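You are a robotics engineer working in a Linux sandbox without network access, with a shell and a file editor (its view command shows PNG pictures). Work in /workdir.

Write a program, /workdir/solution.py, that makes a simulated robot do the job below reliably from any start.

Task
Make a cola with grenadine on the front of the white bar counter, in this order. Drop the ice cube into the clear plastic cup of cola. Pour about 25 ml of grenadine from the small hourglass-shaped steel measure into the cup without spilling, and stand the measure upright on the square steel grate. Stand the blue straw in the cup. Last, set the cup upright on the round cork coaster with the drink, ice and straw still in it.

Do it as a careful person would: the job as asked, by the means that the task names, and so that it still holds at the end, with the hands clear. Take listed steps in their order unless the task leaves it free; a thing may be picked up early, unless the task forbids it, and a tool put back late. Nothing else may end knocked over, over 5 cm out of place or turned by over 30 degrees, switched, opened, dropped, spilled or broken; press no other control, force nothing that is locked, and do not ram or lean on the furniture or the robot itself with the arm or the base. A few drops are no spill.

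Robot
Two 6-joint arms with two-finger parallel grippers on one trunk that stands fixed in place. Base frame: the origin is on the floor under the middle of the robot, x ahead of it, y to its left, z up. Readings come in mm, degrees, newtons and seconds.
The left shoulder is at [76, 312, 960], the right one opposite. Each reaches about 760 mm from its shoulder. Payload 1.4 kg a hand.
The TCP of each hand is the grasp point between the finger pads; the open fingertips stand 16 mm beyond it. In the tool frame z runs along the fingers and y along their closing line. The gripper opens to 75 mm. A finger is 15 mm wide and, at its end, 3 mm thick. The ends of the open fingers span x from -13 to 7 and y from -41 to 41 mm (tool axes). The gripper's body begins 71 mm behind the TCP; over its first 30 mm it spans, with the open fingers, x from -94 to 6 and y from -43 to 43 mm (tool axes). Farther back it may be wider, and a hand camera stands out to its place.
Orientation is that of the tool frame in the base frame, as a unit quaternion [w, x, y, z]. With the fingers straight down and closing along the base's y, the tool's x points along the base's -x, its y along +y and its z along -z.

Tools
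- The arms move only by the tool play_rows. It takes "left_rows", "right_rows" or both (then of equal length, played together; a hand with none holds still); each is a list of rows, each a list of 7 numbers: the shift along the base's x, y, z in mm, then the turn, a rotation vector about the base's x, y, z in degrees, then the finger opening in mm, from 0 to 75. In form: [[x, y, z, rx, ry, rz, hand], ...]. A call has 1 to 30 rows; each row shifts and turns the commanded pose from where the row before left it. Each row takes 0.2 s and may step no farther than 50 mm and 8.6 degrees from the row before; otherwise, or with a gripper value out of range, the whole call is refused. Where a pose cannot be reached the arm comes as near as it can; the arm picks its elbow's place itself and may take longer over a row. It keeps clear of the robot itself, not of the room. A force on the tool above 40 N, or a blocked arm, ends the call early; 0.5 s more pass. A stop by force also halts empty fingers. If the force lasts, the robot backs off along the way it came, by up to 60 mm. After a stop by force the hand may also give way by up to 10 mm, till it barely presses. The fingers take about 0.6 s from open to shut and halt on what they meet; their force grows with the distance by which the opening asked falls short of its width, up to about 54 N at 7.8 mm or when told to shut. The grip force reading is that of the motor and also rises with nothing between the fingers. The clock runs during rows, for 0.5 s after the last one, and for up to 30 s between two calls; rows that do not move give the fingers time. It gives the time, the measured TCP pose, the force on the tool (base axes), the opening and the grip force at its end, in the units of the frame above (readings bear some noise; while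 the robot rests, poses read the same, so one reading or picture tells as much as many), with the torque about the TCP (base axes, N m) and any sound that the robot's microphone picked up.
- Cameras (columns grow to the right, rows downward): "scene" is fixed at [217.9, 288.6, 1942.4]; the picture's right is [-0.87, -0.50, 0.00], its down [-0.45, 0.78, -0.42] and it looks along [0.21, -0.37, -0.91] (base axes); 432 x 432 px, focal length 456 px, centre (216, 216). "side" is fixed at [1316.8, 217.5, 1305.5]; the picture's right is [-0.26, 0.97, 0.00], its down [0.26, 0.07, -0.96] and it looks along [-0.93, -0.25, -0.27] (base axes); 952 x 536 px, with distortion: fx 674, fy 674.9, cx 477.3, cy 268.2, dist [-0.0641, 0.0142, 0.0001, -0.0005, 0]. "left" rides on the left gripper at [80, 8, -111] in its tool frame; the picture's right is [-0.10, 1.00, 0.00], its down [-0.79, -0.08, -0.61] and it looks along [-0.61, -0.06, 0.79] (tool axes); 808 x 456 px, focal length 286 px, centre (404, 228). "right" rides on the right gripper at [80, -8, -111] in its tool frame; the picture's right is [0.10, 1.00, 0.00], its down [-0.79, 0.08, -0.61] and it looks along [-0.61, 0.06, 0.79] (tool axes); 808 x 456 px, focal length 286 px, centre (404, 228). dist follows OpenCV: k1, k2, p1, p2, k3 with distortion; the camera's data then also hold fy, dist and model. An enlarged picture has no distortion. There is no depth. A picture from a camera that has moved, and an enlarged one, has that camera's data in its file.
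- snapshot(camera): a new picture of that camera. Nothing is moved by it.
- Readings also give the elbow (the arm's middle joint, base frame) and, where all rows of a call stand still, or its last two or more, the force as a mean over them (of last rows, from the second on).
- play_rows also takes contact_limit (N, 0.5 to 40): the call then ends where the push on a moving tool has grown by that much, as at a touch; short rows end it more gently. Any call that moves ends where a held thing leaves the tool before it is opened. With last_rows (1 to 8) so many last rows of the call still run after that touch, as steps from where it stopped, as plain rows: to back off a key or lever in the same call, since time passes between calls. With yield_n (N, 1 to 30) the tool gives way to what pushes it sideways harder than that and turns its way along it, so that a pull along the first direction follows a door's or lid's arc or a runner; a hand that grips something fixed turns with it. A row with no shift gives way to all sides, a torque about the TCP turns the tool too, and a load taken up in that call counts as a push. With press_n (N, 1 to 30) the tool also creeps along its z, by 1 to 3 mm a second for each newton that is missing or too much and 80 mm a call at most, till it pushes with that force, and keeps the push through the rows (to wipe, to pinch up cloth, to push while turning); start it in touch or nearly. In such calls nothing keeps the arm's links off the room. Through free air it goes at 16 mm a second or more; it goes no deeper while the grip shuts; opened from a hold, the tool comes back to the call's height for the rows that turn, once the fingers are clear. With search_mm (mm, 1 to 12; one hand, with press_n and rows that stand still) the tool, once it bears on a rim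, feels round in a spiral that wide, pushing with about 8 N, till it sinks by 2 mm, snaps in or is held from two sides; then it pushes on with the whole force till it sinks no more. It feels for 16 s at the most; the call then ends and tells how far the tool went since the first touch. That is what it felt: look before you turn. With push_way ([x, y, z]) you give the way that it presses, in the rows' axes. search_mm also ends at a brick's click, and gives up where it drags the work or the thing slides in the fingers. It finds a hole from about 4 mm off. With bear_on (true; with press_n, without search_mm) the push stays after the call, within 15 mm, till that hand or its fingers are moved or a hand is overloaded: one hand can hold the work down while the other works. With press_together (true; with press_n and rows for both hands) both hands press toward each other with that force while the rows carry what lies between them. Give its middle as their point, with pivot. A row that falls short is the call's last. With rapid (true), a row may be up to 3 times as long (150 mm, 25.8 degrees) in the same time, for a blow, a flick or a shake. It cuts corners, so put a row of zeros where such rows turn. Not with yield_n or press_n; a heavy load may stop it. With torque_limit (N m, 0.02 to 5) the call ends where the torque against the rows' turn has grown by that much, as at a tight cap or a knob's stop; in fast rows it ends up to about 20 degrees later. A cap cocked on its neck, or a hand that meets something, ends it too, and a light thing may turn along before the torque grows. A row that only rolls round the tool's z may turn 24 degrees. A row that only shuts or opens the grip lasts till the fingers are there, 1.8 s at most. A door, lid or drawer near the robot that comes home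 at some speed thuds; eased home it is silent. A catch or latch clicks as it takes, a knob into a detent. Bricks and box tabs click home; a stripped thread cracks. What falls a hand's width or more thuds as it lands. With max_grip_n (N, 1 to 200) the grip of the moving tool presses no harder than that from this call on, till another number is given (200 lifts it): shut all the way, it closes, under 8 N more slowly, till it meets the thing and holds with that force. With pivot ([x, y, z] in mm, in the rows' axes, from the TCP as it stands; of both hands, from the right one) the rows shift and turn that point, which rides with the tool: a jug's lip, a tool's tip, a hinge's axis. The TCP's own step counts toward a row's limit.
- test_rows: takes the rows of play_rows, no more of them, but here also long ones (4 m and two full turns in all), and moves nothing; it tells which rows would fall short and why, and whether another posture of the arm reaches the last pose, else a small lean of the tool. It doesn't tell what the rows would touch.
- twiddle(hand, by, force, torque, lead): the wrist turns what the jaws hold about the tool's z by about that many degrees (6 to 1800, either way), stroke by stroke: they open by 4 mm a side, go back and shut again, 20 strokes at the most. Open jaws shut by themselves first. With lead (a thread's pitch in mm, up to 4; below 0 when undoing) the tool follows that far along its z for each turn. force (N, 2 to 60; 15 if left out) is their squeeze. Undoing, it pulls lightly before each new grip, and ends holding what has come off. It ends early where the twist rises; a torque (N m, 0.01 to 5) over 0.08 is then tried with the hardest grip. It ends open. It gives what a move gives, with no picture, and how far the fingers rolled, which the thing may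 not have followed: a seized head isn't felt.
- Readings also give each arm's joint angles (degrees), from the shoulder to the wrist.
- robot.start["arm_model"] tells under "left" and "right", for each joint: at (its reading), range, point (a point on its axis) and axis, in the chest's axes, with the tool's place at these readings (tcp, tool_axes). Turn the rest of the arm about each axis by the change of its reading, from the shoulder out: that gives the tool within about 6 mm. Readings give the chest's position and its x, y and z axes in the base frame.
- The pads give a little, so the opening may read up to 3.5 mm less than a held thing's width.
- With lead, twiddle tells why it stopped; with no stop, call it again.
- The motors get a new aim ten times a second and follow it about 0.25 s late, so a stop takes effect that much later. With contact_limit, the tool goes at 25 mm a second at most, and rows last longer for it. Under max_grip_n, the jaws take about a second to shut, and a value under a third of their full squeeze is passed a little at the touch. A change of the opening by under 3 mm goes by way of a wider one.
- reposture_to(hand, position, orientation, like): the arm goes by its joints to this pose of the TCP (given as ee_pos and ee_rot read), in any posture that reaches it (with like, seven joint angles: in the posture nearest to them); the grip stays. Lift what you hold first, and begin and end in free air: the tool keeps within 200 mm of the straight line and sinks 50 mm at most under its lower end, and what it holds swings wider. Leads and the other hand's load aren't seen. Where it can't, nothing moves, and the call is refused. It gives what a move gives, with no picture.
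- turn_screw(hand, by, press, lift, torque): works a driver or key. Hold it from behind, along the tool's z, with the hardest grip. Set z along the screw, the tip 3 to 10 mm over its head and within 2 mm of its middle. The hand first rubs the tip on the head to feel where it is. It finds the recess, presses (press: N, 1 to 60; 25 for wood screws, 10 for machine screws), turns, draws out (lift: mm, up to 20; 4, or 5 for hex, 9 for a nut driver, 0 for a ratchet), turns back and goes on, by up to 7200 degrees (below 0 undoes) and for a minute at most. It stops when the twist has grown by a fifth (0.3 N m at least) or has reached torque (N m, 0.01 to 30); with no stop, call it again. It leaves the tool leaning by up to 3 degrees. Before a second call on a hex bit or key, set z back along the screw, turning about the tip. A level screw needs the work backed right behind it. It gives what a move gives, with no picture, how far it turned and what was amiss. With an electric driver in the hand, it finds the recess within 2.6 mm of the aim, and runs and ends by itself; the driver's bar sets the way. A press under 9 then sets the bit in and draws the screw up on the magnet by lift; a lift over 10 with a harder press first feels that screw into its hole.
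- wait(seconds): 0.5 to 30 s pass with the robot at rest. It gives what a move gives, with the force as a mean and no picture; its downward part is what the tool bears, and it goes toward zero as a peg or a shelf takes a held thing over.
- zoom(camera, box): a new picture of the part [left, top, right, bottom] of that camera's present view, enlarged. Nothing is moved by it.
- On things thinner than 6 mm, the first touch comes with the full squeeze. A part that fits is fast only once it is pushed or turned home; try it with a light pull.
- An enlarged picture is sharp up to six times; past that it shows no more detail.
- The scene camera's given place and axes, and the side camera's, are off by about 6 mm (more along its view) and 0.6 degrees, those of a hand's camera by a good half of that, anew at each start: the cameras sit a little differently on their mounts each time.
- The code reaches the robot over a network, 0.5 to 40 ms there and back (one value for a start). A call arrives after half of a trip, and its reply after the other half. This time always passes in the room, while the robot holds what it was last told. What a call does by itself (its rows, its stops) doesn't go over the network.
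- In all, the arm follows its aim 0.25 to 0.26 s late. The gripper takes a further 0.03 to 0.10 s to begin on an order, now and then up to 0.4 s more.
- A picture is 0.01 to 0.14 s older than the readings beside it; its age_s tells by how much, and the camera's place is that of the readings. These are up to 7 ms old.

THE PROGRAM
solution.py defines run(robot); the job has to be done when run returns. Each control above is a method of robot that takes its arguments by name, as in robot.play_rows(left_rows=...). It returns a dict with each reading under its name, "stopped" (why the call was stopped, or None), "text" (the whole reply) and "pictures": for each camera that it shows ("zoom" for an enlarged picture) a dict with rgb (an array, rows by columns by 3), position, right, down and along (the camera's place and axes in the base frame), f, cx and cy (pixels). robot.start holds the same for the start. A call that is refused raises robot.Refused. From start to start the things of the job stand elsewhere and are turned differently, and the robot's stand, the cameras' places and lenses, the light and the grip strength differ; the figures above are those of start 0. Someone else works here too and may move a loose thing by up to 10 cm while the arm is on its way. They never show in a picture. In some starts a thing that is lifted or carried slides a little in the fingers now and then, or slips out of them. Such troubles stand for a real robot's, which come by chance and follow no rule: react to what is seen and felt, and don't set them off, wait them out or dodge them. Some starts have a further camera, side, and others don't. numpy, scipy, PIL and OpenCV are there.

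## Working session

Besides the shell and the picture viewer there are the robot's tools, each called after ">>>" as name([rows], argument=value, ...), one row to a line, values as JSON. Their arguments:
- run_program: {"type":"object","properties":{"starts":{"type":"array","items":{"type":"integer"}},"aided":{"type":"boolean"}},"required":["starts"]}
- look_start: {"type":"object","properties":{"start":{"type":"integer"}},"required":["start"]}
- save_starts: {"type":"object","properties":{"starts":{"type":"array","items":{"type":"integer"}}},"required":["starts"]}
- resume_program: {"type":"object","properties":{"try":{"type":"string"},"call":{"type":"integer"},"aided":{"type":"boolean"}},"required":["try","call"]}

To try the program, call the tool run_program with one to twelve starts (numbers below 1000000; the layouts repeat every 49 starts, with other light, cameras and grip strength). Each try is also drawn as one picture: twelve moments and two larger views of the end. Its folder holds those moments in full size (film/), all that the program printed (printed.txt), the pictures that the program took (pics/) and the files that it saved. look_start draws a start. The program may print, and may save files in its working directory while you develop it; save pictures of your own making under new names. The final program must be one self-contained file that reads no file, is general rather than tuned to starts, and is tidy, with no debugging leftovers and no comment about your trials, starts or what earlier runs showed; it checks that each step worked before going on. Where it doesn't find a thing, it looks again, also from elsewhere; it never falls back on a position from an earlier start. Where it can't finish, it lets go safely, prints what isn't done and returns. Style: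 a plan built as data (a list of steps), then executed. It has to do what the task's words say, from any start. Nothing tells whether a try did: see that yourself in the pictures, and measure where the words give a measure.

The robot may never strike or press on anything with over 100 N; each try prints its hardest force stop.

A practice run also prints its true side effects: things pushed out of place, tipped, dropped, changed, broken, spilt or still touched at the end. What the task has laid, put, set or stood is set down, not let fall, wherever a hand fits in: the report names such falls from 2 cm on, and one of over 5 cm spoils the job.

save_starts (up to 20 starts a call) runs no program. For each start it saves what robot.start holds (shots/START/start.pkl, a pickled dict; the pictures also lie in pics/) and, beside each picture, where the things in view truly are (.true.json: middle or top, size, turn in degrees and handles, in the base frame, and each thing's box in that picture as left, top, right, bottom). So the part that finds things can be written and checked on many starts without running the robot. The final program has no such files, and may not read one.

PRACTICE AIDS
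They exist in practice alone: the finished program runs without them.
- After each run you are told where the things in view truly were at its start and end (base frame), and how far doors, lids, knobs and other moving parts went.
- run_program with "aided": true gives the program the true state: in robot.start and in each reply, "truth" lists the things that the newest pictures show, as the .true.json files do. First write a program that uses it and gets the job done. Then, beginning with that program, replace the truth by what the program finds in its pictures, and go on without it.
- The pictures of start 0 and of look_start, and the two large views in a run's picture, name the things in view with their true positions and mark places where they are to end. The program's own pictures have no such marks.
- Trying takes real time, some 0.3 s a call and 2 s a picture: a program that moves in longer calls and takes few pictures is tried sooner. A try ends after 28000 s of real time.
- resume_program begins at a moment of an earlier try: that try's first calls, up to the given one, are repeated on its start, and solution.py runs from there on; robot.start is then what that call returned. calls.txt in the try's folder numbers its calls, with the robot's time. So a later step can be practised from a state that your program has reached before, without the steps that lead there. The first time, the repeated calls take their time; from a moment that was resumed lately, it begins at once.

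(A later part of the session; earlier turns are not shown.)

```bash
cd /workdir/dev; cat p2_vision.py
```

```text
# ------------------------------------------------------------------ shapes

def ring(radius, height, count=36):
    angle = np.linspace(0, 2 * np.pi, count + 1)
    return np.c_[radius * np.cos(angle), radius * np.sin(angle), np.full(count + 1, height)]


def cone(*sections):
    return np.vstack([ring(radius, height) for radius, height in sections])


def block(size, rounding=0.0):
    """Points whose hull is a box with rounded edges that stands on the origin."""
    ways = np.array([way for way in itertools.product((-1, 0, 1), repeat=3) if any(way)], float)
    corners = np.array(list(itertools.product((-1, 1), repeat=3))) * (np.divide(size, 2) - rounding)
    ball = rounding * ways / length(ways)[:, None]
    return (corners[:, None] + ball).reshape(-1, 3) + UP * size[Z] / 2


def along_line(line, count):
    """Evenly spread points on a polyline, and its direction there."""
    steps = np.diff(line, axis=0) + 1e-9
    way = np.r_[0, np.cumsum(length(steps))]
    stations = (np.arange(count) + 0.5) / count * way[-1]
    index = np.searchsorted(way, stations) - 1
    directions = steps[index] / length(steps[index])[:, None]
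    return line[index] + directions * (stations - way[index])[:, None], directions


@dataclass(frozen=True, eq=False)
class Shape:
    """A thing, in a frame at the middle of its foot."""
    name: str
    solids: tuple           # convex point clouds
    lines: tuple = ()       # edges that show besides their silhouettes
    profile: tuple = ()     # of a round thing: its wall as a line of (radius, height)
    symmetry: float = 0     # of an angular thing: the turn after which it looks the same
    mouth: tuple = ()       # edges that show from above only

    @cached_property
    def cloud(self):
        return np.vstack(self.solids)

    @cached_property
    def height(self):
        return self.cloud[:, Z].max()

    @cached_property
    def probes(self):
        """Points on its surface, for finding what it would bump into."""
        if self.profile:
            wall = np.array(self.profile, float)
            return np.vstack([ring(radius, height, 10) for radius, height in np.r_[wall, along_line(wall, 8)[0]]])
        half = self.cloud.max(0)
        return np.array(list(itertools.product(np.linspace(-half[X], half[X], int(half[X] / 6)),
                                               (-half[Y], half[Y]), (0, half[Z]))))

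    def distance(self, points):
        """How far points in its frame are from it."""
        if not self.profile:
            middle = UP * self.height / 2
            beyond = np.abs(points - middle) - (self.cloud.max(0) - middle)
            return length(np.maximum(beyond, 0)) + np.minimum(beyond.max(-1), 0)
        radius, height, squares = np.hypot(points[..., X], points[..., Y]), points[..., Z], []
        for (r0, z0), (r1, z1) in zip(self.profile, self.profile[1:]):
            dr, dz = r1 - r0, z1 - z0
            share = np.clip(((radius - r0) * dr + (height - z0) * dz) / (dr * dr + dz * dz), 0, 1)
            squares.append((radius - r0 - share * dr) ** 2 + (height - z0 - share * dz) ** 2)
        return np.sqrt(np.min(squares, 0))

    def outline(self, view, pose):
        """Points and directions of the edges that a view shows."""
        eye = place(np.linalg.inv(pose) @ view.pose)
        lines = self.lines + (self.mouth if eye[Z] > 120 else ())
        count = 160 // len(lines + self.solids)
        pieces, nearer = [along_line(line, count) for line in lines], []
        for solid in sorted(self.solids, key=lambda one: length(one.mean(0) - eye)):
            corners = np.nan_to_num(view.project(apply(pose, solid))).astype(np.float32)
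            hull = cv2.convexHull(corners, returnPoints=False).ravel()
            points, directions = along_line(solid[np.r_[hull, hull[0]]], count)
            shown = [all(cv2.pointPolygonTest(other, pixel, False) < 0 for other in nearer)
                     for pixel in np.nan_to_num(view.project(apply(pose, points))).tolist()]
            pieces.append((points[shown], directions[shown]))
            nearer.append(corners[hull])
        return [np.vstack(part) for part in zip(*pieces)]


CUP_HEIGHT, CUP_LIP, CUP_WALL, CUP_FOOT = 82.0, 41.5, 38.4, 29.0
MEASURE_HEIGHT, MEASURE_RIM, MEASURE_WAIST, MEASURE_FOOT = 88.0, 21.7, (8.5, 35.0), 19.0
ICE_SIZE, STRAW_LENGTH, STRAW_WIDTH = 25.0, 150.0, 7.0

ICE = Shape("ice cube", (block((26, 26, 24), 4),), symmetry=90)
CUP = Shape("cup", (cone((CUP_FOOT, 1), (CUP_WALL, 79), (CUP_LIP, 81)),), (ring(CUP_LIP - 1, 81),),
            ((0, 0), (CUP_FOOT, 0), (CUP_WALL, CUP_HEIGHT - 1), (CUP_LIP, CUP_HEIGHT - 1)))
MEASURE = Shape("measure", (cone((MEASURE_FOOT, 0), MEASURE_WAIST), cone(MEASURE_WAIST, (MEASURE_RIM, MEASURE_HEIGHT))),
                profile=((MEASURE_FOOT, 0), MEASURE_WAIST, (MEASURE_RIM, MEASURE_HEIGHT), (0, MEASURE_HEIGHT)),
                mouth=(ring(MEASURE_RIM - 0.5, MEASURE_HEIGHT),))
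GRATE = Shape("grate", (block((136, 136, 14)),), symmetry=90)
STRAW = Shape("straw", (block((STRAW_LENGTH, STRAW_WIDTH, STRAW_WIDTH), 3.3),), symmetry=180)
COASTER = Shape("coaster", (cone((50, 0), (50, 6)),), profile=((50, 0), (50, 6), (0, 6)))


# ------------------------------------------------------------------ vision

def blur(image, sigma):
    return cv2.GaussianBlur(image, (0, 0), sigma)


def sample(image, pixels, mode=cv2.INTER_LINEAR):
    pixels = np.nan_to_num(pixels, nan=-9).astype(np.float32)
    return cv2.remap(image, pixels[..., 0], pixels[..., 1], mode)


def edge_field(logs, free):
    """Edge directions as doubled angles, of length 1 on clear edges and 0 on plain ground."""
    smooth = blur(logs, 0.9)
    dx, dy = (cv2.Sobel(smooth, cv2.CV_32F, *order, scale=1 / 8) for order in ((1, 0), (0, 1)))
    power = (dx * dx + dy * dy).sum(2)
    scale = free / (power + 5 * np.median(power) + 1e-4)
    return np.dstack([(dy * dy - dx * dx).sum(2) * scale, -2 * (dx * dy).sum(2) * scale])


class View:
    """A picture with its camera. free marks the pixels that the robot doesn't cover."""

    def __init__(self, picture, pose):
        self.rgb, self.focal, self.pose = picture["rgb"], picture["f"], pose
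        self.centre = np.array([picture["cx"], picture["cy"]]) - 0.5
        self.free = np.ones(self.rgb.shape[:2], np.uint8)
        self._fields = {}

    def pixels(self, local):
        depth = np.where(local[..., 2:] > 5, local[..., 2:], np.nan)
        return self.centre + self.focal * local[..., :2] / depth

    def project(self, points, pose=None):
        return self.pixels(apply(np.linalg.inv(self.pose if pose is None else pose), points))

    def onto(self, pixels, height, pose=None):
        """Where the rays of these pixels meet a level plane."""
        pose = self.pose if pose is None else pose
        flat = (pixels - self.centre) / self.focal
        rays = np.concatenate([flat, np.ones_like(flat[..., :1])], -1) @ pose[:3, :3].T
        return place(pose) + rays * ((height - pose[Z, 3]) / rays[..., Z])[..., None]

    def cover(self, cloud, mask):
        """Blank the hull of these points in a mask."""
        pixels = self.project(cloud)
        pixels = np.clip(pixels[np.isfinite(pixels).all(1)], -9000, 9000)
        if len(pixels) > 2:
            cv2.fillConvexPoly(mask, cv2.convexHull(pixels.astype(np.int32)), 0)

    @cached_property
    def logs(self):
        return np.log(self.rgb.astype(np.float32) + 8)

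    def field(self, sigma):
        """The edge field, smoothed over so many pixels."""
        if sigma not in self._fields:
            field = blur(self.field(0), sigma) if sigma else edge_field(self.logs, self.free)
            self._fields[sigma] = field / (0.15 + 0.85 * length(field)[..., None]) if sigma > 2 else field
        return self._fields[sigma]

    def agreement(self, outline, poses, sigma):
        """How well an outline at each of these poses lies on the picture's edges, up to 1."""
        points, directions = outline
        local = np.linalg.inv(self.pose) @ poses
        pixels = self.pixels(apply(local, points))
        dx, dy = np.nan_to_num(self.pixels(apply(local, points + directions)) - pixels).transpose(2, 0, 1)
        field = sample(self.field(sigma), pixels)
        match = (field[..., 0] * (dx * dx - dy * dy) + field[..., 1] * 2 * dx * dy) / (dx * dx + dy * dy + 1e-3)
        shown = sample(self.free, pixels, cv2.INTER_NEAREST).sum(1)
        return match.sum(1) / np.maximum(shown, 0.5 * len(points))


def camera_pose(picture):
    """The pose that a picture states for its camera."""
    pose = shift(picture["position"])
    axes = np.array([picture["right"], picture["down"], picture["along"]]).T
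    pose[:3, :3] = Rotation.from_matrix(axes).as_matrix()
    return pose


def fit(views, shape, start, spread, pivot=None, caution=0.0):
    """Move a shape, about the pivot's axes, till it matches the views. Gives its pose and score."""
    axes, spread, best = start if pivot is None else pivot, np.asarray(spread), np.zeros((1, 6))

    def poses(offsets):
        return axes @ motion(offsets) @ np.linalg.inv(axes) @ start

    def match(offsets):
        return np.mean([view.agreement(outline, poses(offsets), sigma)
                        for view, outline, sigma in zip(views, outlines, sigmas)], 0)

    def score(offsets):
        return match(best + offsets) - caution * np.log1p(length(2 * (best + offsets) / (spread + 1e-3)) ** 2)

    for coarse, reach, tries in ((True, spread, 900), (False, np.minimum(spread, 2), 250)):
        outlines = [shape.outline(view, poses(best)[0]) for view in views]
        widths = [view.focal / length(place(start) - place(view.pose)) for view in views]
        sigmas = [max(1, round(1.5 * width)) if coarse else 1 for width in widths]
        best = best + climb(score, np.diag(reach) ** 2, tries, 5)[0]
    return poses(best)[0], match(best)[0]


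class TopView:
    """The front of the counter as seen from straight above, made from a view of the scene camera."""
    CORNER, SIZE, STEP = np.array([300.0, -740.0]), (400, 990), 1.5

    def __init__(self, view):
        self.view = view
        cells = np.indices(self.SIZE).transpose(1, 2, 0)
        self.points = np.dstack([self.CORNER + self.STEP * cells, np.full(self.SIZE, COUNTER)])
        self.pixels = view.project(self.points)
        shown = sample(view.free, self.pixels, cv2.INTER_NEAREST)
        logs = sample(blur(view.logs, 0.6), np.clip(self.pixels, 0, np.array(view.free.shape[::-1]) - 1))
        contrast = logs - cv2.medianBlur(np.uint8(logs * 45), 151) / np.float32(45)
        self.dark, self.warm = -contrast.mean(2), contrast[..., 0] - contrast[..., 2]
        self.edges = edge_field(logs, shown)

    def disc(self, cue, inner, outer):
        """Mean of a cue within a radius, less its mean in a band around that."""
        reach = int(outer / self.STEP) + 1
        radius = length(np.indices((2 * reach + 1,) * 2).T - reach) * self.STEP
        core, band = radius <= inner, (radius > inner + 4) & (radius <= outer)
        return cv2.filter2D(cue.astype(np.float32), -1, core / core.sum() - band / band.sum())

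    def square(self, side, slack, turns):
        """How well the four edges of a square, at its best turn, fit around each spot."""
        reach = int(0.75 * side / self.STEP) + 3
        down, right = (np.indices((2 * reach + 1,) * 2) - reach) * self.STEP
        best = np.zeros(self.SIZE, np.float32)
        for start in np.linspace(0, np.pi / 2, turns, endpoint=False):
            fits = []
            for angle in start + np.arange(4) * np.pi / 2:
                along = right * np.cos(angle) + down * np.sin(angle)
                out = down * np.cos(angle) - right * np.sin(angle)
                kernel = np.exp(-((out - side / 2) / slack) ** 2) * (np.abs(along) < 0.4 * side)
                aligned = self.edges @ np.float32([np.cos(2 * angle), np.sin(2 * angle)])
                fits.append(cv2.filter2D(aligned, -1, kernel / kernel.sum()))
            best = np.maximum(best, np.mean(fits, 0) + np.min(fits, 0))
        return best

    def likeness(self, shape):
        """A map of how much each spot resembles a shape, and the height at which that shows."""
        black = np.clip(self.dark - 0.5, 0, 0.6) / 0.6
        if shape is CUP:
            return self.disc(black, 26, 40), 15
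        if shape is MEASURE:
            return self.disc(black, 19, 30), 85
        if shape is COASTER:
            return self.disc(np.clip(self.warm, 0, 0.3) / 0.3, 47, 62), 6
        if shape is STRAW:
            blue = self.disc(np.clip(-self.warm, 0, 0.5) / 0.5, 3, 12)
            return np.tanh(30 * blur(np.clip(blue - 0.15, 0, 1), 27)) / 2, 4
        if shape is GRATE:
            grey = np.clip(blur(self.dark, 2), 0, 0.15) / 0.15
            return self.disc(grey, 68, 110) + self.disc(length(self.edges), 68, 110), 10
        return self.square(29, 2.5, 6), 12

    def guesses(self, shape, others):
        """The likeliest poses of a shape on the counter, each with its likeness."""
        likeness, height = self.likeness(shape)
        vacant = self.view.free.copy()
        for other, pose in others.items():
            self.view.cover(apply(pose, other.cloud), vacant)
        peaks = np.argwhere((likeness == cv2.dilate(likeness, np.ones((17, 17))))
                            & (sample(vacant, self.pixels, cv2.INTER_NEAREST) > 0))
        for row, column in peaks[np.argsort(-likeness[tuple(peaks.T)])[:6 if shape is ICE else 3]]:
            spot = self.view.onto(self.pixels[row, column], COUNTER + height)
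            yield shift((*spot[:2], COUNTER)), likeness[row, column]

    def find(self, shape, others, last=None):
        """The best pose of a shape, how well its outline fits there, and its likeness."""
        found, guesses = [], list(self.guesses(shape, others))
        for pose, likeness in guesses + ([] if last is None else [(last, guesses[0][1])]):
            if shape.symmetry:
                turned = pose @ about(Z, np.arange(0, shape.symmetry, 3))
                scores = [self.view.agreement(shape.outline(self.view, one), one[None], 4) for one in turned]
                pose = turned[np.argmax(scores)]
            spread = {ICE: (5, 5, 0, 0, 0, 15), GRATE: (12, 12, 0, 0, 0, 4), STRAW: (30, 3, 0, 0, 0, 2)}
            found.append((*fit([self.view], shape, pose, spread.get(shape, (5, 5, 0, 0, 0, 0))), likeness))
        return max(found, key=lambda one: one[1] + 0.5 * one[2])



class Drink:
    """What a close-up from above shows in the cup."""
    ML_PER_MM = 2.35        # of the level, with the ice in

    def __init__(self, view, cup):
        self.view, self.cup = view, shift(place(cup))
        self.grey = blur(view.logs.mean(2), 1.2)

    def seen(self, image, points):
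        return sample(image, self.view.project(apply(self.cup, points)))

    def level(self):
        """The height at which the far wall turns from dark to light."""
        heights = np.arange(4, 45, 0.25)
        wall = vectors(CUP_FOOT - 2 + (CUP_WALL - CUP_FOOT) * heights / CUP_HEIGHT, 0, heights)
        away = bearing(place(self.cup) - place(self.view.pose))
        profile = np.median(self.seen(self.grey, apply(about(Z, away + np.arange(-70, 71, 4)), wall)), 0)
        return heights[6:-6][np.argmax(profile[12:] - profile[:-12])]

    def ice(self):
        """Where the cube lies, from the cup's middle, and how many square mm of it show through the mouth."""
        spots = vectors(*grid(*[range(-26, 27)] * 2), 20)
        spots = spots[length(spots[:, :2]) < 26]
        mouth = self.view.onto(self.view.project(apply(self.cup, spots)), self.cup[Z, 3] + CUP_HEIGHT)
        spots = spots[length((mouth - place(self.cup))[:, :2]) < CUP_WALL - 3]
        grey = self.seen(self.grey, spots[None])[0]
        light = np.clip((grey - np.percentile(grey, 10) - 0.6) / 0.3, -1, 1)
        middles = vectors(*grid(*[range(-14, 15, 2)] * 2), 20)
        middles = middles[length(middles[:, :2]) < 15]
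        areas = (length(middles[:, None] - spots) < 14) @ light
        return middles[np.argmax(areas), :2], areas.max()

    def straw(self):
        """The pose of a straw that stands on the cup's floor and leans on its rim, or None."""
        blue = self.view.logs[..., 2] - self.view.logs[..., 0]
        blue = blur(np.clip(blue - np.median(blue), 0, 0.5) / 0.5, 2)
        stations = np.linspace(40, 175, 46)
        weights = np.where(stations < STRAW_LENGTH, 1, -1) / (stations < STRAW_LENGTH).sum()

        def poses(values):
            foot = vectors(values[:, 0], values[:, 1], 4)
            axis = apply(about(Z, values[:, 2]), np.array([[CUP_WALL - 4, 0, CUP_HEIGHT]]))[:, 0] - foot
            return shift(foot) @ about(Z, bearing(axis)) @ about(Y, -np.degrees(np.arcsin(axis[:, Z] / length(axis))))

        def score(values):
            outside = np.maximum(0, length(values[:, :2]) - CUP_FOOT + 3)
            return self.seen(blue, apply(poses(values), vectors(stations, 0, 0))) @ weights - 0.1 * outside

        guesses = np.column_stack(grid(range(-24, 25, 4), range(-24, 25, 4), range(0, 360, 5)))
        guess = guesses[np.argmax(score(guesses))]
        best = guess + climb(lambda offsets: score(guess + offsets), np.diag([9.0, 9, 16]), 300, 4)[0][None]
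        self.straw_score = score(best)[0]
        if score(best)[0] < 0.5:
            return None
        return self.cup @ poses(best)[0] @ shift((STRAW_LENGTH / 2, 0, -STRAW_WIDTH / 2))
```

```bash
cd /workdir/dev; cat p3_calib.py p4_arm.py
```

```text
# ------------------------------------------------------------- calibration

# Sections of a finger in the tool frame: z, least x, thickness. Its straight edge is at x = 7.
FINGER = np.array([(16, -5, 3), (4, -15, 6), (-17, -35, 13), (-35, -55, 22), (-50, -90, 33), (-71, -94, 33)])
PALM = block((100, 90, 50)) + (-44, 0, -111)
TIP_EDGE = np.array([(-9.7, 37.5, 8.4), (-3.7, 37.5, 16.2), (7, 37.5, 16), (7, 40.4, 15.5), (7, 43.1, 1)])
TIPS = Shape("open fingertips", (), (TIP_EDGE, TIP_EDGE * (1, -1, 1)))
FLAT_DEPTH = 380.0      # of the plain band along the counter's front


def finger(opening, side, slack=0.0):
    """Corners of the finger on the tool's +y (side 1) or -y (side -1)."""
    return np.array([(x, side * (opening / 2 + y), z + slack) for z, least, thickness in FINGER
                     for x in (least - slack, 7 + slack) for y in (-slack, thickness + slack)])


@dataclass
class Sighting:
    """Where a hand's camera truly was, as told by the counter's pattern."""
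    joints: np.ndarray
    pose: np.ndarray
    weights: np.ndarray     # whitens an error of pose
    scene: np.ndarray       # the pose of the scene camera that was assumed
    coupling: np.ndarray    # how pose would change with that


class Landmarks:
    """The things, and the marks printed on the counter, by which a hand's camera is located."""
    SPREAD = np.array([9.0, 9.0, 7.0, 3.0, 3.0, 3.0])

    def __init__(self, scene, things):
        self.scene = scene
        vacant = scene.free.copy()
        for shape, pose in things.items():
            scene.cover(apply(pose, shape.cloud), vacant)
        grey = scene.logs.mean(2)
        groove = blur(grey, 3) - blur(grey, 0.9)
        field = scene.field(1)
        rows, columns = np.nonzero((groove > 0.04) & (length(field) > 0.4) & cv2.erode(vacant, np.ones((25, 25))))
        pixels = np.c_[columns, rows].astype(float)
        angles = np.arctan2(field[rows, columns, 1], field[rows, columns, 0]) / 2
        points = scene.onto(pixels, COUNTER)
        directions = scene.onto(pixels + np.c_[np.cos(angles), np.sin(angles)], COUNTER) - points
        front = min(apply(pose, shape.cloud)[:, X].min() for shape, pose in things.items())
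        chosen = np.flatnonzero((points[:, X] > front + 10) & (points[:, X] < front + FLAT_DEPTH))
        chosen = RANDOM.permutation(chosen)[:900]
        self.marks = points[chosen], directions[chosen] / length(directions[chosen])[:, None]

    def visible(self, view, things):
        """Points and directions of the edges that a view should show."""
        parts = [self.marks] + [(apply(pose, points), directions @ pose[:3, :3].T) for shape, pose in things.items()
                                for points, directions in [shape.outline(view, pose)]]
        points, directions = (np.vstack(part) for part in zip(*parts))
        rays = points - place(view.pose)
        shown = (sample(view.free, view.project(points)[None], cv2.INTER_NEAREST)[0] > 0) & (length(rays) < 650)
        shown &= RANDOM.random(len(points)) < (300 / length(rays)) ** 1.5
        return points[shown], directions[shown]

    def locate(self, view, things, doubt):
        """The true pose of a hand's view, its weights and its coupling; None if the match is poor."""
        spread, start = self.SPREAD * doubt, view.pose
        cover = np.diag(spread ** 2)
        for sigma, tries in ((7, 3000), (3, 1000), (1.5, 400), (1, 300)):
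            points, directions = outline = self.visible(view, things)
            if len(points) < 100:
                return None
            drift = difference(view.pose, start)

            def score(offsets):
                worlds = view.pose @ np.linalg.inv(moved(view.pose, offsets))
                return view.agreement(outline, worlds, sigma) - 0.002 * (((offsets + drift) / spread) ** 2).sum(1)

            offset, cover = climb(score, cover, tries, 5)
            cover += np.diag(self.SPREAD * 0.012 * sigma) ** 2
            view.pose = moved(view.pose, offset)
        view.score = view.agreement(outline, np.eye(4)[None], 1)[0]
        if view.score < 0.3:
            return None
        pixels = view.project(points)
        normals = (view.project(points + directions) - pixels)[:, ::-1] * (1, -1)
        normals /= length(normals)[:, None] + 1e-6
        steps, source = np.eye(6) / 100, self.scene.project(points)
        own = view.project(points, moved(view.pose, steps))
        lent = np.array([view.project(self.scene.onto(source, points[:, Z], pose))
                         for pose in moved(self.scene.pose, steps)])
        own, lent = (100 * ((shifted - pixels) * normals).sum(2).T for shifted in (own, lent))
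        coupling = -np.linalg.lstsq(own, lent, rcond=1e-4)[0]
        cover = np.linalg.inv(own.T @ own / 25 + np.diag(self.SPREAD ** -2)) + np.diag([0.6] * 3 + [0.1] * 3) ** 2
        return view.pose, np.linalg.cholesky(np.linalg.inv(cover)).T, coupling


class ArmModel:
    """How an arm truly stands at given readings: joint offsets, sag, and the seats of its root and camera."""
    OFFSETS, SAG, ROOT, SEAT = slice(0, 6), slice(6, 12), slice(12, 15), slice(15, 21)
    USUAL = np.array([0] * 6 + [0, 0.04, 0.05, 0.5, 0.6, 0.3] + [0] * 9, float)
    DOUBT = np.array([0.7, 1, 1, 2.5, 2.5, 2.5, 0.01, 0.05, 0.05, 0.3, 0.3, 0.1, 7, 4, 3, 3, 3, 4, 0.35, 0.35, 0.35])

    def __init__(self, side, chest, mount):
        self.chain = Chain(side, chest)
        self.root, self.mount = self.chain.root, mount
        self.tips = None        # where the fingertips seem to be from the camera's stated seat
        self.sightings, self.misfits = [], np.zeros((0, 6))
        self.adopt(self.USUAL)

    def adopt(self, values):
        self.values, self.chain.root = values, self.root + values[self.ROOT]
        self.seat = self.mount @ motion(values[self.SEAT])

    def error(self, torques):
        return self.values[self.OFFSETS] + self.values[self.SAG] * torques

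    def true_joints(self, readings):
        return readings + self.error(self.chain.torques(readings))

    def readings(self, joints):
        return joints - self.error(self.chain.torques(joints - self.values[self.OFFSETS]))

    def is_sure(self):
        return (length(self.misfits) < 6).sum() >= 5

    def tip_error(self):
        middle = np.array([[0.0, 0.0, 16.0]])
        return (apply(self.seat @ np.linalg.inv(self.mount) @ self.tips, middle) - middle)[0]


def calibrate(models, stated):
    """Fit the arms to their sightings; gives the true pose of the scene camera for its stated one."""
    seen = [model for model in models if model.sightings]
    stacks = [[np.array(column) for column in zip(*(
        (one.joints, model.chain.torques(one.joints), one.pose, one.weights, one.coupling,
         difference(one.scene, stated)) for one in model.sightings))] for model in seen]

    def misfit(values):
        parts = [values[:6] / (6, 6, 12, 0.6, 0.6, 0.6)]
        for model, own, stack in zip(seen, values[6:].reshape(len(seen), -1), stacks):
            joints, torques, poses, weights, couplings, assumed = stack
            model.adopt(own)
            errors = difference(model.chain.tool(joints + model.error(torques)) @ model.seat, poses)
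            errors -= np.einsum("nij,nj->ni", couplings, values[:6] - assumed)
            model.misfits = np.einsum("nij,nj->ni", weights, errors)
            parts += [model.misfits.ravel(), (own - model.USUAL) / model.DOUBT]
            if model.tips is not None:
                parts.append(model.tip_error() / 0.4)
        return np.concatenate(parts)

    values = np.concatenate([np.zeros(6)] + [model.values for model in seen])
    for loss, scale in (("soft_l1", 2), ("cauchy", 3)):
        values = least_squares(misfit, values, loss=loss, f_scale=scale, ftol=1e-4).x
    misfit(values)
    return moved(stated, values[:6])


# -------------------------------------------------------------------- arms

OPEN = 75.0
PARK = np.array([-60.0, -10.0, 100.0, 45.0, 90.0, 0.0])
FRICTION = np.array([0.21, 0.16, 0.05, 0.16, 0.3, 0.25])     # how far each joint trails its command,
LOAD_FRICTION = np.array([0, 0.06, 0.04, 0.04, 0, 0])        # and how much more for each N m on it
PLAY = np.array([0.09, 0.04, 0.0, 0.03, 0.08, 0.02])         # how far each link trails its motor
QUICK, STEADY, GENTLE = (32, 5.0), (16, 3.0), (7, 2.0)       # mm and degrees a row


def finger_probes(opening):
    points = []
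    for z in (16, 10, 4, -3, -10, -18, -27, -38, -50, -66):
        least, thickness = (np.interp(-z, -FINGER[:, 0], FINGER[:, column]) for column in (1, 2))
        points += [(x, side * (opening / 2 + y), z) for x in np.linspace(least, 7, min(5, int((7 - least) / 8) + 2))
                   for y in ((0, thickness) if z < 5 else (thickness / 2,)) for side in (1, -1)]
    return np.array(points)


def raised(joints, height):
    """Swing the arm up about its shoulder, by about so many mm, while the hand keeps its attitude."""
    shoulder, elbow = np.radians(joints[..., 1]), np.radians(joints[..., 1] + joints[..., 2] - FOREARM_BEND)
    lever = np.maximum(UPPER_ARM * np.sin(shoulder) + FOREARM * np.sin(elbow), 120)
    return joints + np.multiply.outer(np.degrees(height / lever), (0, -1, 0, 1, 0, 0))


def between(first, last, count):
    """Poses on the straight way from one pose to another."""
    return moved(first, np.linspace(0, 1, count)[:, None] * difference(last, first))


class Arm:
    """One arm, steered in true coordinates although its joints are soft and its readings are off."""

    def __init__(self, robot, side):
        self.robot, self.side = robot, side
        start = robot.start
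        self.nominal = Chain(side, start["chest position"])
        self.take(start)
        self.aim = self.stated      # the commanded pose
        self.lead = np.zeros(6)     # how far the command is ahead, to overcome friction
        self.droop = np.zeros(6)    # how far the joints have lately come to rest off their goals
        mount = np.linalg.inv(self.stated) @ camera_pose(start["pictures"][side])
        self.model = ArmModel(side, start["chest position"], mount)
        self.chain = self.model.chain
        self.frame = [0, 0, *start["pictures"][side]["rgb"].shape[1::-1]]
        self.opening = OPEN
        self.grasp = None           # by which something is held,
        self.hold = None            # and its pose in the tool frame
        across = mount[Y, 3]
        self.balls = np.array([(x, y, -88, 19) for x in (-76, -44, -12) for y in (-28, 0, 28)]
                              + [(-44, 0, z, 34) for z in (-115, -140)]
                              + [(x, across, -126, 8) for x in (5, 25, 45, 65)] + [(88, across, -122, 16)])

    def take(self, reply):
        self.reading = np.delete(reply[f"{self.side}_joint angles"], 2)
        self.width = reply[f"{self.side}_gripper_width"]
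        self.stated = shift(reply[f"{self.side}_ee_pos"])
        self.stated[:3, :3] = Rotation.from_quat(np.roll(reply[f"{self.side}_ee_rot"], -1)).as_matrix()

    @property
    def held(self):
        return self.grasp and self.grasp.shape

    @property
    def links(self):
        return self.reading - PLAY * np.tanh(self.lead / 0.1)

    @property
    def joints(self):
        return self.model.true_joints(self.links)

    @property
    def tool(self):
        return self.chain.tool(self.joints)

    def body(self, joints):
        """Centres and radii of balls that fill the arm and the hand, less the fingers."""
        frames = self.chain.frames(joints)
        shoulder, elbow, wrist, hand = (place(frame) for frame in frames[1:5])
        links = [elbow + share * (end - elbow) for end in (shoulder, wrist) for share in (0.2, 0.4, 0.6, 0.8)]
        centres = np.concatenate([apply(frames[-1], self.balls[:, :3]),
                                  np.stack(links + [elbow, wrist, hand], -2)], -2)
        return centres, np.r_[self.balls[:, 3], [34] * 8, 45, 48, 48]

    def clearance(self, joints, things, opening, held=None, hold=None):
        """The least gap to the counter and the things. The fingertips may come down to the counter."""
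        tools = self.chain.tool(joints)
        centres, radii = self.body(joints)
        fingers = apply(tools, finger_probes(opening))
        gaps = [(centres[..., Z] - radii).min(-1) - COUNTER, 4 * (fingers[..., Z].min(-1) - COUNTER) + 8]
        parts = [centres, fingers] + ([apply(tools @ hold, held.probes)] if held else [])
        if held:
            gaps.append(parts[-1][..., Z].min(-1) - COUNTER)
        points = np.concatenate(parts, -2).astype(np.float32)
        radii = np.pad(radii, (0, points.shape[-2] - len(radii)))
        for shape, pose in things.items():
            gaps.append((shape.distance(apply(np.linalg.inv(pose).astype(np.float32), points)) - radii).min(-1))
        return np.min(gaps, 0)

    def room(self, joints):
        return joint_room(joints - self.model.values[ArmModel.OFFSETS])

    def route(self, goal, things, leeway):
        """A free way to a set of joint angles, or None. A drink is kept upright on it."""
        def gap(joints):
            return self.clearance(joints, things, self.opening, self.held, self.hold)

        start = self.joints
        needed = min(leeway, gap(np.array([start, goal])).min() - 3)
        least_room = min(1, self.room(start) - 1)
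        for rises in sorted(itertools.product((0, 25, 50, 85, 130, 190), repeat=2), key=sum):
            first, last = raised(start, rises[0]), raised(goal, rises[1])
            across = np.linspace(first, last, 24)
            if self.held in (MEASURE, CUP):
                tools = self.chain.tool(across)
                level = between(tools[0], tools[-1], len(tools))
                level[:, :3, 3] = place(tools) + (level - tools)[:, :3, :3] @ TOOL
                across = self.chain.solve(level)
            path = np.vstack([np.linspace(start, first, 6), across, np.linspace(last, goal, 6)])
            if self.room(path).min() > least_room and gap(path).min() >= needed:
                return path
        return None

    def play(self, aims, **options):
        """Send the command through these poses, one a row. Gives what cut the call short, if anything."""
        steps = difference(aims, np.concatenate([self.aim[None], aims[:-1]]))
        rows = [[*map(float, step), float(self.opening)] for step in steps]
        reply = self.robot.play_rows(**{f"{self.side}_rows": rows}, **options)
        self.take(reply)
        self.aim = aims[-1]
        trouble = reply["stopped"] or next((key for key in reply if "out of reach" in key), None)
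        if trouble:
            self.resume()
        return trouble

    def resume(self):
        """After a stop the command is unknown: set it to where the hand is."""
        self.aim, self.lead, self.droop = self.stated, np.zeros(6), np.zeros(6)
        turn = np.roll(Rotation.from_matrix(self.aim[:3, :3]).as_quat(), 1)
        with suppress(self.robot.Refused):
            self.take(self.robot.reposture_to(hand=self.side, position=place(self.aim).tolist(),
                                              orientation=turn.tolist(), like=np.insert(self.reading, 2, 0).tolist()))

    def steer(self, waypoints, learn=0.5):
        """Go through true joint angles, one set a row, with the command ahead by the friction."""
        readings, torques = self.model.readings(waypoints), self.chain.torques(waypoints)
        changes, commands = np.diff(np.vstack([self.links, readings]), axis=0), []
        for reading, change, friction in zip(readings, changes, FRICTION + LOAD_FRICTION * np.abs(torques)):
            self.lead = np.clip(self.lead + 4 * change, -friction, friction)
            commands.append(reading + self.lead + PLAY * np.tanh(self.lead / 0.1) - self.droop)
        aims = [self.aim]
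        for aim in self.nominal.tool(np.clip(commands - 0.013 * torques, JOINT_LOW - 1, JOINT_HIGH + 1)):
            step = difference(aim, aims[-1])
            aims += list(between(aims[-1], aim, 2 + int(max(length(step[:3]) / 49, length(step[3:]) / 8.5)))[1:])
        for first in range(1, len(aims), 30):
            if trouble := self.play(np.array(aims[first:first + 30])):
                raise Setback(f"the {self.side} arm was stopped ({trouble})")
        self.droop = np.clip(self.droop + learn * (self.links - readings[-1]), -1.5, 1.5)
        if self.grasp and not self.grasp.holds(self.width):
            raise Setback(f"the {self.held.name} has slipped from the fingers")

    def follow(self, path, pace):
        """Run along a path of true joint angles, easing in and out."""
        path = np.vstack([self.joints, path])
        tools = self.chain.tool(path)
        steps = difference(tools[1:], tools[:-1])
        rows = np.r_[0, np.cumsum(np.max([length(steps[:, :3]) / pace[0], length(steps[:, 3:]) / pace[1],
                                          np.abs(np.diff(path, axis=0)).max(1) / 8], 0) + 1e-6)]
        calls = int(rows[-1] / 25) + 1
        count = int(rows[-1] / calls) + 4
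        speeds = np.minimum(np.minimum(np.arange(count), np.arange(count)[::-1]) + 0.5, 3)
        for call in range(calls):
            stations = (call + np.cumsum(speeds) / speeds.sum()) * rows[-1] / calls
            self.steer(np.column_stack([np.interp(stations, rows, column) for column in path.T]))

    def settle(self, joints, tolerance=2.2):
        """Take up what the hand has fallen short by."""
        for _ in range(4):
            if length(place(self.tool) - place(self.chain.tool(joints))) > tolerance:
                self.steer(joints[None], learn=0.3)

    def travel(self, goal, things, leeway=22):
        path = self.route(goal, things, leeway)
        if path is None:
            raise Setback(f"the {self.side} arm has no free way")
        self.follow(path, STEADY if self.held in (MEASURE, CUP) else QUICK)

    def lower(self, joints):
        """Come down onto a pose, and past it if need be, till the hand is borne. Gives the height of that over it."""
        self.follow(raised(joints, 7)[None], GENTLE)
        self.settle(raised(joints, 7), 3)
        goal = self.chain.tool(joints)[Z, 3]
        for height in np.arange(2.0, -26, -3):
            self.steer(raised(joints, height)[None], learn=0)
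            if self.tool[Z, 3] - goal - height > 4.5:
                return self.tool[Z, 3] - goal
        raise Setback(f"the {self.side} hand feels nothing below it")

    def withdraw(self, things):
        """Take the empty hand back or up, whichever is freer."""
        steps = np.arange(6.0, 61, 6)
        backs = [self.chain.solve(self.tool @ shift(vectors(0, 0, -share * steps))) for share in (1, 0.7, 0)]
        paths = np.array([raised(back, share * steps) for back, share in zip(backs, (0.1, 0.7, 1))])
        paths = paths[self.room(paths).min(1) > min(0, self.room(self.joints) - 1)]
        if len(paths):
            gaps = np.minimum(self.clearance(paths, things, self.opening), 15)
            self.follow(paths[np.argmax(gaps.mean(1) + gaps.min(1))], STEADY)

    def grip(self, opening, force=200):
        self.opening = opening
        for _ in range(2):
            if not self.play(np.array([self.aim] * (1 if opening else 4)), max_grip_n=force):
                return

    def hide(self, view):
        """Mark in a view what this arm covers."""
        for side in (1, -1):
            view.cover(apply(self.tool, finger(self.width, side, 2)), view.free)
        view.cover(apply(self.tool, PALM), view.free)
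        if length(place(view.pose) - place(self.tool)) > 200:
            for centre, radius in zip(*self.body(self.joints)):
                view.cover(centre + cone((0.8, -1), (1.2, 0), (0.8, 1)) * radius, view.free)

    def picture(self, box=None):
        return self.robot.zoom(camera=self.side, box=box or self.frame)["pictures"]["zoom"]

    def look(self):
        view = View(self.picture(), self.tool @ self.model.seat)
        self.hide(view)
        return view

    def sight_tips(self):
        """Find the open fingertips in the hand's picture, which tells how the camera sits."""
        blank = View(self.robot.start["pictures"][self.side], self.model.mount)
        pixels = blank.project(np.vstack(TIPS.lines))
        view = View(self.picture([*map(int, pixels.min(0) - 30), *map(int, pixels.max(0) + 30)]), self.model.mount)
        tips, score = fit([view], TIPS, np.eye(4), (4, 3, 4, 0, 0, 0))
        if score > 0.6:
            self.model.tips = tips
```

```bash
cd /workdir/dev; cat p5_bar.py p6_ways.py
```

```text
# ---------------------------------------------------------------- the scene

class Bar:
    """The robot's arms and what it knows of the things on the counter."""
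    SEARCH_ORDER = (COASTER, CUP, MEASURE, GRATE, STRAW, ICE)
    LEAST_SCORE = {COASTER: 0.45, CUP: 0.4, MEASURE: 0.4, GRATE: 0.42, STRAW: 0.6, ICE: 0.5}
    LEAST_HAND_SCORE = {COASTER: 0.35, CUP: 0.3, MEASURE: 0.3, GRATE: 0.35, STRAW: 0.4, ICE: 0.38}

    def __init__(self, robot):
        self.robot = robot
        self.arms = [Arm(robot, side) for side in SIDES]
        self.overview = View(robot.start["pictures"]["scene"], camera_pose(robot.start["pictures"]["scene"]))
        self.stated = self.overview.pose
        self.things = {}
        self.loose = list(self.SEARCH_ORDER)        # what is to be found on the bare counter
        self.doubted = set()                        # what seemed to have moved since the last survey
        self.trusted = set()                        # what seemed so, but hadn't
        self.landmarks = None

    def without(self, *shapes):
        return {shape: pose for shape, pose in self.things.items() if shape not in shapes}

    def scene_view(self, picture):
        view = View(picture, self.overview.pose)
        for arm in self.arms:
            arm.hide(view)
        return view

    def zoom(self, box):
        return self.robot.zoom(camera="scene", box=[int(edge) for edge in box])["pictures"]["zoom"]

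    def close_up(self, points):
        """An enlarged view of the scene camera that takes in these points."""
        pixels, size = self.overview.project(points), len(self.overview.rgb)
        side = int(np.clip(np.ptp(pixels, axis=0).max() + 24, size / 6, size))
        corner = np.clip((pixels.min(0) + pixels.max(0) - side) // 2, 0, size - side)
        return self.scene_view(self.zoom([*corner, *(corner + side)]))

    def mosaic(self):
        size = len(self.overview.rgb) // 3
        tiles = [[self.zoom(size * np.array([column, row, column + 1, row + 1])) for column in range(3)]
                 for row in range(3)]
        rgb = np.vstack([np.hstack([tile["rgb"] for tile in row]) for row in tiles])
        return self.scene_view({**tiles[0][0], "rgb": rgb})

    def park(self, swing=0):
        """Take the arms out of the scene camera's way. A drink stays upright."""
        for arm in self.arms:
            goal = PARK + (swing, 0, 0, 0, 0, 0)
            if arm.held in (MEASURE, CUP):
                pitch = arm.joints[1:4].sum()
                goal[1] += max(0, pitch - 165)
                goal[3:] = pitch - goal[1:3].sum(), *arm.joints[4:]
            if np.abs(arm.joints - goal).max() > 8:
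                arm.travel(goal, self.things)

    def unfold(self):
        """Take the hands up past the counter's edge, and out of the scene camera's way."""
        for arm in self.arms:
            tool = arm.tool
            path = arm.chain.solve(between(tool, shift(UP * max(0, 1010 - tool[Z, 3])) @ tool, 8))
            arm.follow(np.clip(path, JOINT_LOW + 5, JOINT_HIGH - 5), QUICK)
            arm.follow(np.linspace(arm.joints, PARK, 20), QUICK)

    def arms_are_raised(self):
        return all(np.abs(arm.joints - PARK).max() < 8 for arm in self.arms)

    def things_are_found(self):
        return all(shape in self.things for shape in self.loose)

    def survey(self):
        """Find everything that lies on the counter; with the arms elsewhere if something doesn't show."""
        for swing in (0, -25, 25):
            self.park(swing)
            view = self.mosaic()
            top, found = TopView(view), self.without(*self.loose)
            for shape in sorted(self.loose, key=self.SEARCH_ORDER.index):
                found[shape], score, _ = top.find(shape, found, self.things.get(shape))
                if score < self.LEAST_SCORE[shape]:
                    break
            else:
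                self.trusted = {shape for shape in self.doubted | self.trusted if shape in self.things
                                and length(place(found[shape]) - place(self.things[shape])) < 8}
                self.things, self.doubted, self.landmarks = found, set(), Landmarks(view, found)
                return
        raise Setback(f"the {shape.name} is not to be seen")

    def refit(self, shape, view=None):
        """Match a standing thing to a hand's view, or else to a close-up. Tells whether it is still there."""
        old, least = self.things[shape], (self.LEAST_HAND_SCORE if view else self.LEAST_SCORE)[shape]
        view = view or self.close_up(apply(old, shape.cloud))
        spread = {STRAW: (4, 3, 0, 0, 0, 1.5), GRATE: (3, 3, 0, 0, 0, 1.5), ICE: (3, 3, 0, 0, 0, 5)}
        pose, score = fit([view], shape, old, spread.get(shape, (3, 3, 0, 0, 0, 0)))
        if score > least:
            # A view from low down tells the thing's bearing, but hardly its distance or its turn.
            ray = place(old) - place(view.pose)
            steepness, way = min(1, 1.5 * (ray[Z] / length(ray)) ** 2), ray[:2] / length(ray[:2])
            change = difference(pose, old) * (1, 1, 1, 1, 1, steepness)
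            change[:2] -= (1 - steepness) * (change[:2] @ way) * way
            self.things[shape] = moved(old, change)
        return score > least

    def watch(self, shape, view=None):
        """Make sure that a thing hasn't been moved."""
        if not (self.refit(shape, view) or shape in self.trusted):
            self.doubted.add(shape)
            raise Setback(f"the {shape.name} is not where it was")

    def step_aside(self, arm, shape):
        """Swing an arm just out of the scene camera's line to a thing."""
        joints = arm.joints + np.outer(sorted(range(-44, 45, 4), key=abs), (1, 0, 0, 0, 0, 0))
        centres, radii = arm.body(joints)
        ray = place(self.overview.pose) - place(self.things[shape])
        gaps = length(np.cross(centres - place(self.things[shape]), ray / length(ray))) - radii
        free = (gaps.min(1) > 80) & (arm.clearance(joints, self.things, arm.opening, arm.held, arm.hold) > 10)
        if free.any():
            arm.travel(joints[np.argmax(free)], self.things)
        else:
            self.park()

    def sight(self, arm, view, doubt=0.3):
        """Improve the calibration with a picture from a hand, and set that view's pose right."""
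        located = self.landmarks.locate(view, self.things, doubt)
        if located:
            arm.model.sightings.append(Sighting(arm.links, *located[:2], self.overview.pose, located[2]))
            pose = calibrate([one.model for one in self.arms], self.stated)

            def corrected(points):
                return self.overview.onto(self.overview.project(points), points[:, Z], pose)

            for shape, old in self.things.items():
                middle = apply(old, shape.cloud).mean(0, keepdims=True)
                self.things[shape] = shift((corrected(middle) - middle)[0]) @ old
            self.landmarks.marks = corrected(self.landmarks.marks[0]), self.landmarks.marks[1]
            self.overview.pose = self.landmarks.scene.pose = pose
        view.pose = arm.tool @ arm.model.seat

    def viewpoints(self, arm, count):
        """Postures, as unlike as can be, from which a hand's camera sees much of the things."""
        spots = np.array([place(pose) for pose in self.things.values()])
        draw = RANDOM.uniform((360, -600, 1060, -50, 25, -70), (760, 600, 1150, 50, 85, 70), (4000, 6))
        headings = bearing(draw[:, :3] - arm.chain.root) + draw[:, 3]
        tools = shift(draw[:, :3]) @ pointing(headings, draw[:, 4]) @ about(Z, draw[:, 5])
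        joints = arm.chain.solve(tools)
        tools, joints = tools[arm.room(joints) > 8], joints[arm.room(joints) > 8]
        blank = View(self.robot.start["pictures"][arm.side], arm.model.seat)
        for side in (1, -1):
            blank.cover(finger(OPEN, side, 4), blank.free)
        blank.cover(PALM, blank.free)
        local = apply(np.linalg.inv(tools), spots + 20 * UP)
        shown = sample(cv2.erode(blank.free, np.ones((21, 21)), borderValue=0), blank.project(local), cv2.INTER_NEAREST)
        worth = (shown * np.minimum(1, 300 / length(local - place(arm.model.seat)))).sum(1)
        worth *= arm.clearance(joints, self.things, OPEN) > 45
        novelty = np.full(len(joints), 60.0)
        for _ in range(count):
            chosen = joints[np.argmax(worth * novelty)]
            novelty = np.minimum(novelty, length(joints - chosen))
            yield chosen

    def calibrate_arms(self):
        for arm in self.arms:
            for joints in self.viewpoints(arm, 10):
                if arm.model.is_sure():
                    break
                arm.travel(joints, self.things, leeway=40)
                if arm.model.tips is None:
                    arm.sight_tips()
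                self.sight(arm, arm.look(), 1 if len(arm.model.sightings) < 2 else 0.5)
            self.park()

    def arms_are_calibrated(self):
        return all(arm.model.is_sure() for arm in self.arms)


# ------------------------------------------------------------------ grasps

@dataclass(frozen=True)
class Grasp:
    """How a thing is picked up."""
    shape: Shape
    tools: np.ndarray       # tool poses in the thing's frame,
    costs: np.ndarray       # and how much each is disliked
    opening: float
    force: float
    widths: tuple           # between which the fingers come to rest on it
    slack: tuple = ()       # how far it may slide and turn in them, where the hand's camera can tell

    def holds(self, width):
        return self.widths[0] < width < self.widths[1]


def fingertips(opening):
    return np.vstack([finger(opening, side)[:4] for side in (1, -1)])


def ice_grasp(opening=54):
    """By two sides. The cost follows how much of each pad gets onto the cube."""
    pitch, cant, short, low = grid((27, 30, 33, 36, 40, 46, 54, 62, 72, 82), (0, -10, 10, -20, 20), (0, 5, 10), (3, 8, 13))
    tools = about(X, cant) @ pointing(0, pitch)
    tools[:, :3, 3] = vectors(-8 * np.cos(np.radians(pitch)) - short, 0,
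                              low - apply(tools, fingertips(opening))[..., Z].min(1))
    x, z = grid(np.arange(-29, 7, 2), np.arange(-11, 16, 2))
    pads = [apply(tools, vectors(x, side * 14, z)[x > z - 20]) for side in (1, -1)]
    area = 4 * np.min([((np.abs(pad[..., X]) < 12) & (pad[..., Z] < 23)).sum(1) for pad in pads], 0)
    costs = 30 * np.exp(-area / 70) + 0.1 * np.abs(pitch - 66) + 0.3 * np.abs(cant) + 0.2 * (short + low - 3)
    return Grasp(ICE, tools[area > 10], costs[area > 10], opening, 15, (18, 39))


def measure_grasp():
    """Across its mouth, from the side."""
    pitch = np.array([14.0, 17, 20, 25, 30, 36, 44])
    tools = shift(vectors(0 * pitch, 0, MEASURE_HEIGHT - 15)) @ pointing(0, pitch)
    return Grasp(MEASURE, tools, 0.1 * np.abs(pitch - 25), OPEN, 40, (25, 48), (4, 1, 4, 1, 8, 0))


def straw_grasp(opening=36):
    """Near one end, with the fingertips on the counter."""
    pitch, along = grid((50, 58, 66, 74, 82, 90), (-62, -50, 50, 62))
    tools = pointing(0, pitch)
    tools[:, :3, 3] = vectors(along - 13 * np.cos(np.radians(pitch)), 0,
                              0.3 - apply(tools, fingertips(opening))[..., Z].min(1))
    costs = 0.25 * (90 - pitch) + 0.1 * (62 - np.abs(along))
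    return Grasp(STRAW, tools, costs, opening, 15, (2, 10))


def cup_grasp():
    """By its wall, with one finger inside."""
    pitch, side = grid((32, 40, 50, 60, 70, 80), (1, -1))
    tools = shift(vectors(-2, side * (CUP_WALL - 1), CUP_HEIGHT - 8)) @ about(X, -5 * side) @ pointing(0, pitch)
    return Grasp(CUP, tools, 0.2 * np.abs(pitch - 70), 34, 20, (0.5, 16), (4, 2, 4, 4, 6, 2))


ICE_GRASP, MEASURE_GRASP, STRAW_GRASP, CUP_GRASP = ice_grasp(), measure_grasp(), straw_grasp(), cup_grasp()


# -------------------------------------------------------------------- ways

# The pour: the measure's tilt, and its lip's place past the cup's middle and over its rim. What
# runs down the measure's outside while it is steep drips into the cup.
POUR = np.array([(0, 10, 100), (13, 10, 96), (24, 10, 90), (36, 8, 79), (48, 2, 64), (60, -4, 47), (80, -12, 32)], float)
DOSE, DOSE_TILT, ML_PER_DEGREE = 25.0, 64.0, 0.7


@dataclass
class Way:
    """True joint angles for each pose of a move, and how much it is disliked."""
    cost: float
    joints: np.ndarray


def best_way(arm, tools, costs, opening, things, held=None, hold=None, rises=()):
    """The best of some sequences of tool poses, or None. It begins with its first pose raised."""
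    joints = arm.chain.solve(tools)
    joints = np.concatenate([raised(joints[:, :1], np.array(rises, float)), joints], 1)
    room = arm.room(joints).min(1)
    joints, room, costs = joints[room > 1], room[room > 1], np.broadcast_to(costs, room.shape)[room > 1]
    costs = (costs + np.maximum(0, 12 - room) + np.abs(joints[:, -1, 4:] - (90, 0)) @ (0.03, 0.02)
             + 0.01 * np.minimum(length(joints[:, 0] - arm.joints), 60))
    order, way = np.argsort(costs), Way(np.inf, None)
    for first in range(0, len(order), 20):
        batch = order[first:first + 20]
        if way.cost < costs[batch[0]] + 1:
            break
        gaps = arm.clearance(joints[batch], things, opening, held, hold).min(1)
        totals = np.where(gaps > 1, costs[batch] + 1.5 * np.maximum(0, 11 - gaps), np.inf)
        if totals.min() < way.cost:
            way = Way(totals.min(), joints[batch[np.argmin(totals)]])
    return way if np.isfinite(way.cost) else None


class Planner(Bar):
    """Works out where the arms have to go. A hold is a thing's pose in the tool frame."""

    def __init__(self, robot):
        super().__init__(robot)
        self.tilt = DOSE_TILT           # at which the pour ends
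        self.ice_spot = np.zeros(2)     # from the cup's middle

    def way_to_pick(self, arm, grasp, tool):
        shape = grasp.shape
        turn, skew = grid(range(0, 360, shape.symmetry or 10), range(-35, 36, 7) if shape is ICE else [0])
        tools = (self.things[shape] @ about(Z, turn + skew) @ tool)[:, None] @ shift(vectors(0, 0, (-55, -32, -14, 0)))
        return best_way(arm, tools, 0.012 * skew ** 2, grasp.opening, self.things, rises=(20,))

    def way_to_drop_ice(self, arm, hold):
        heading, pitch, depth = grid(range(-45, 46, 15), (28, 35, 45, 55, 65, 75), (0, 8, 16, 24))
        cup = place(self.things[CUP])
        tools = pointing(bearing(cup - arm.chain.root) + heading, pitch)
        tools[:, :3, 3] = cup + vectors(0, 0, CUP_HEIGHT - depth) - apply(tools @ hold, 12 * UP[None])[:, 0]
        sequence = shift(vectors(0, 0, (depth[:, None] + 36) * (1, 0.5, 0))) @ tools[:, None]
        return best_way(arm, sequence, 0.3 * (24 - depth), 38, self.without(ICE), ICE, hold)

    def way_to_pour(self, arm, hold):
        """The lip is kept away from the fingers as far as the arm's reach allows."""
        tilts = np.linspace(0, self.tilt, 6)
        past, over = (np.interp(tilts, POUR[:, 0], POUR[:, column]) for column in (1, 2))
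        heading, aside, swirl = grid(range(-60, 61, 12), (0, -15, 15, -28, 28, -38, 38, -48, 48, -58, 58), (0, 0.5))
        cup = place(self.things[CUP])
        toward = (bearing(cup - arm.chain.root) + heading + aside)[:, None] + np.outer(swirl * aside, tilts / tilts[-1])
        facing = bearing(np.linalg.inv(hold)[:3, Z])
        measures = (shift(cup) @ about(Z, toward) @ shift(vectors(past, 0, CUP_HEIGHT + over)) @ about(Y, tilts)
                    @ shift((-MEASURE_RIM, 0, -MEASURE_HEIGHT)) @ about(Z, -aside - facing)[:, None])
        return best_way(arm, measures @ np.linalg.inv(hold), 10 * (np.abs(aside) / 48) ** 3 + swirl, 2 * MEASURE_RIM,
                        self.without(MEASURE), MEASURE, hold)

    def way_to_stand(self, arm, hold, grasp, spots, costs):
        """Stand a thing, as it stood before, on one of these spots."""
        index, turn = (column.astype(int) for column in grid(range(len(spots)), range(0, 360, 10)))
        tools = shift(spots[index]) @ about(Z, turn) @ np.linalg.inv(hold)
        others = self.without(grasp.shape)
        return best_way(arm, tools[:, None], costs[index], grasp.opening, others, rises=(32, 15))

    def way_to_grate(self, arm, hold):
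        offsets = vectors(*grid(*[(0, -20, 20, -38, 38)] * 2), 0)
        spots = apply(self.things[GRATE], offsets + GRATE.height * UP)
        return self.way_to_stand(arm, hold, MEASURE_GRASP, spots, 0.2 * length(offsets))

    def way_to_coaster(self, arm, hold):
        spots = place(self.things[COASTER])[None] + COASTER.height * UP
        return self.way_to_stand(arm, hold, CUP_GRASP, spots, np.zeros(1))

    def way_to_counter(self, arm, hold, grasp):
        """To a free spot among the other things, if possible one that both arms can reach."""
        others = self.without(grasp.shape)
        corners = np.array([place(pose) for pose in self.things.values()])
        shares = np.random.default_rng(0).dirichlet(np.full(len(corners), 0.4), 400)
        spots = shares @ corners * (1, 1, 0) + COUNTER * UP
        gaps = np.min([shape.distance(apply(np.linalg.inv(pose), spots)) for shape, pose in others.items()], 0)
        far = np.max([length(spots - one.chain.root) for one in self.arms], 0)
        costs = 0.3 * np.maximum(0, 90 - gaps) + 0.1 * np.maximum(0, far - 560) + 1000 * (gaps < 45)
        fallback = None
        for index in np.argsort(costs)[:12]:
            ways = {one: self.way_to_stand(one, hold, grasp, spots[[index]], costs[[index]]) for one in self.arms}
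            if all(ways.values()):
                return ways[arm]
            fallback = fallback or ways[arm]
        return fallback

    def way_to_insert(self, arm, hold):
        """The straw goes down near the wall, beside the ice."""
        spot, twist, roll = grid(range(0, 360, 30), (0, -35, 35, -65, 65), range(0, 360, 15))
        cup = place(self.things[CUP])
        foot = cup + apply(about(Z, spot), np.array([[21.0, 0, 4]]))[:, 0]
        axis = cup + apply(about(Z, spot + twist), np.array([[27.0, 0, CUP_HEIGHT]]))[:, 0] - foot
        end = -np.sign(np.linalg.inv(hold)[X, 3])
        lean = np.degrees(np.arctan2(length(axis[:, :2]), axis[:, Z]))
        straws = (shift(foot) @ about(Z, bearing(axis)) @ about(Y, lean) @ about(Z, roll) @ about(Y, 90 * end)
                  @ shift((-end * STRAW_LENGTH / 2, 0, -STRAW_WIDTH / 2)))
        sequence = shift(vectors(0, 0, (105, 65, 30, 0))) @ (straws @ np.linalg.inv(hold))[:, None]
        costs = 0.02 * np.abs(twist) + 2 * np.maximum(0, 25 - length((foot - cup)[:, :2] - self.ice_spot))
        return best_way(arm, sequence, costs, 24, self.without(STRAW))

    def choose(self, grasp, way, later=None):
        """The arm and the tool pose that best suit the picking, the way, and if possible a later way; or None."""
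        best, least = None, np.inf
        for index in np.argsort(grasp.costs):
            tool, hold = grasp.tools[index], np.linalg.inv(grasp.tools[index])
            for arm in self.arms:
                if grasp.costs[index] + 4 < least and (pick := self.way_to_pick(arm, grasp, tool)):
                    cost = grasp.costs[index] + pick.cost
                    if cost + 2 < least and (move := way(arm, hold)):
                        after = later and later(arm, hold)
                        cost += move.cost + (after.cost if after else 25 if later else 0)
                        if cost < least:
                            best, least = (arm, tool), cost
        return best
```

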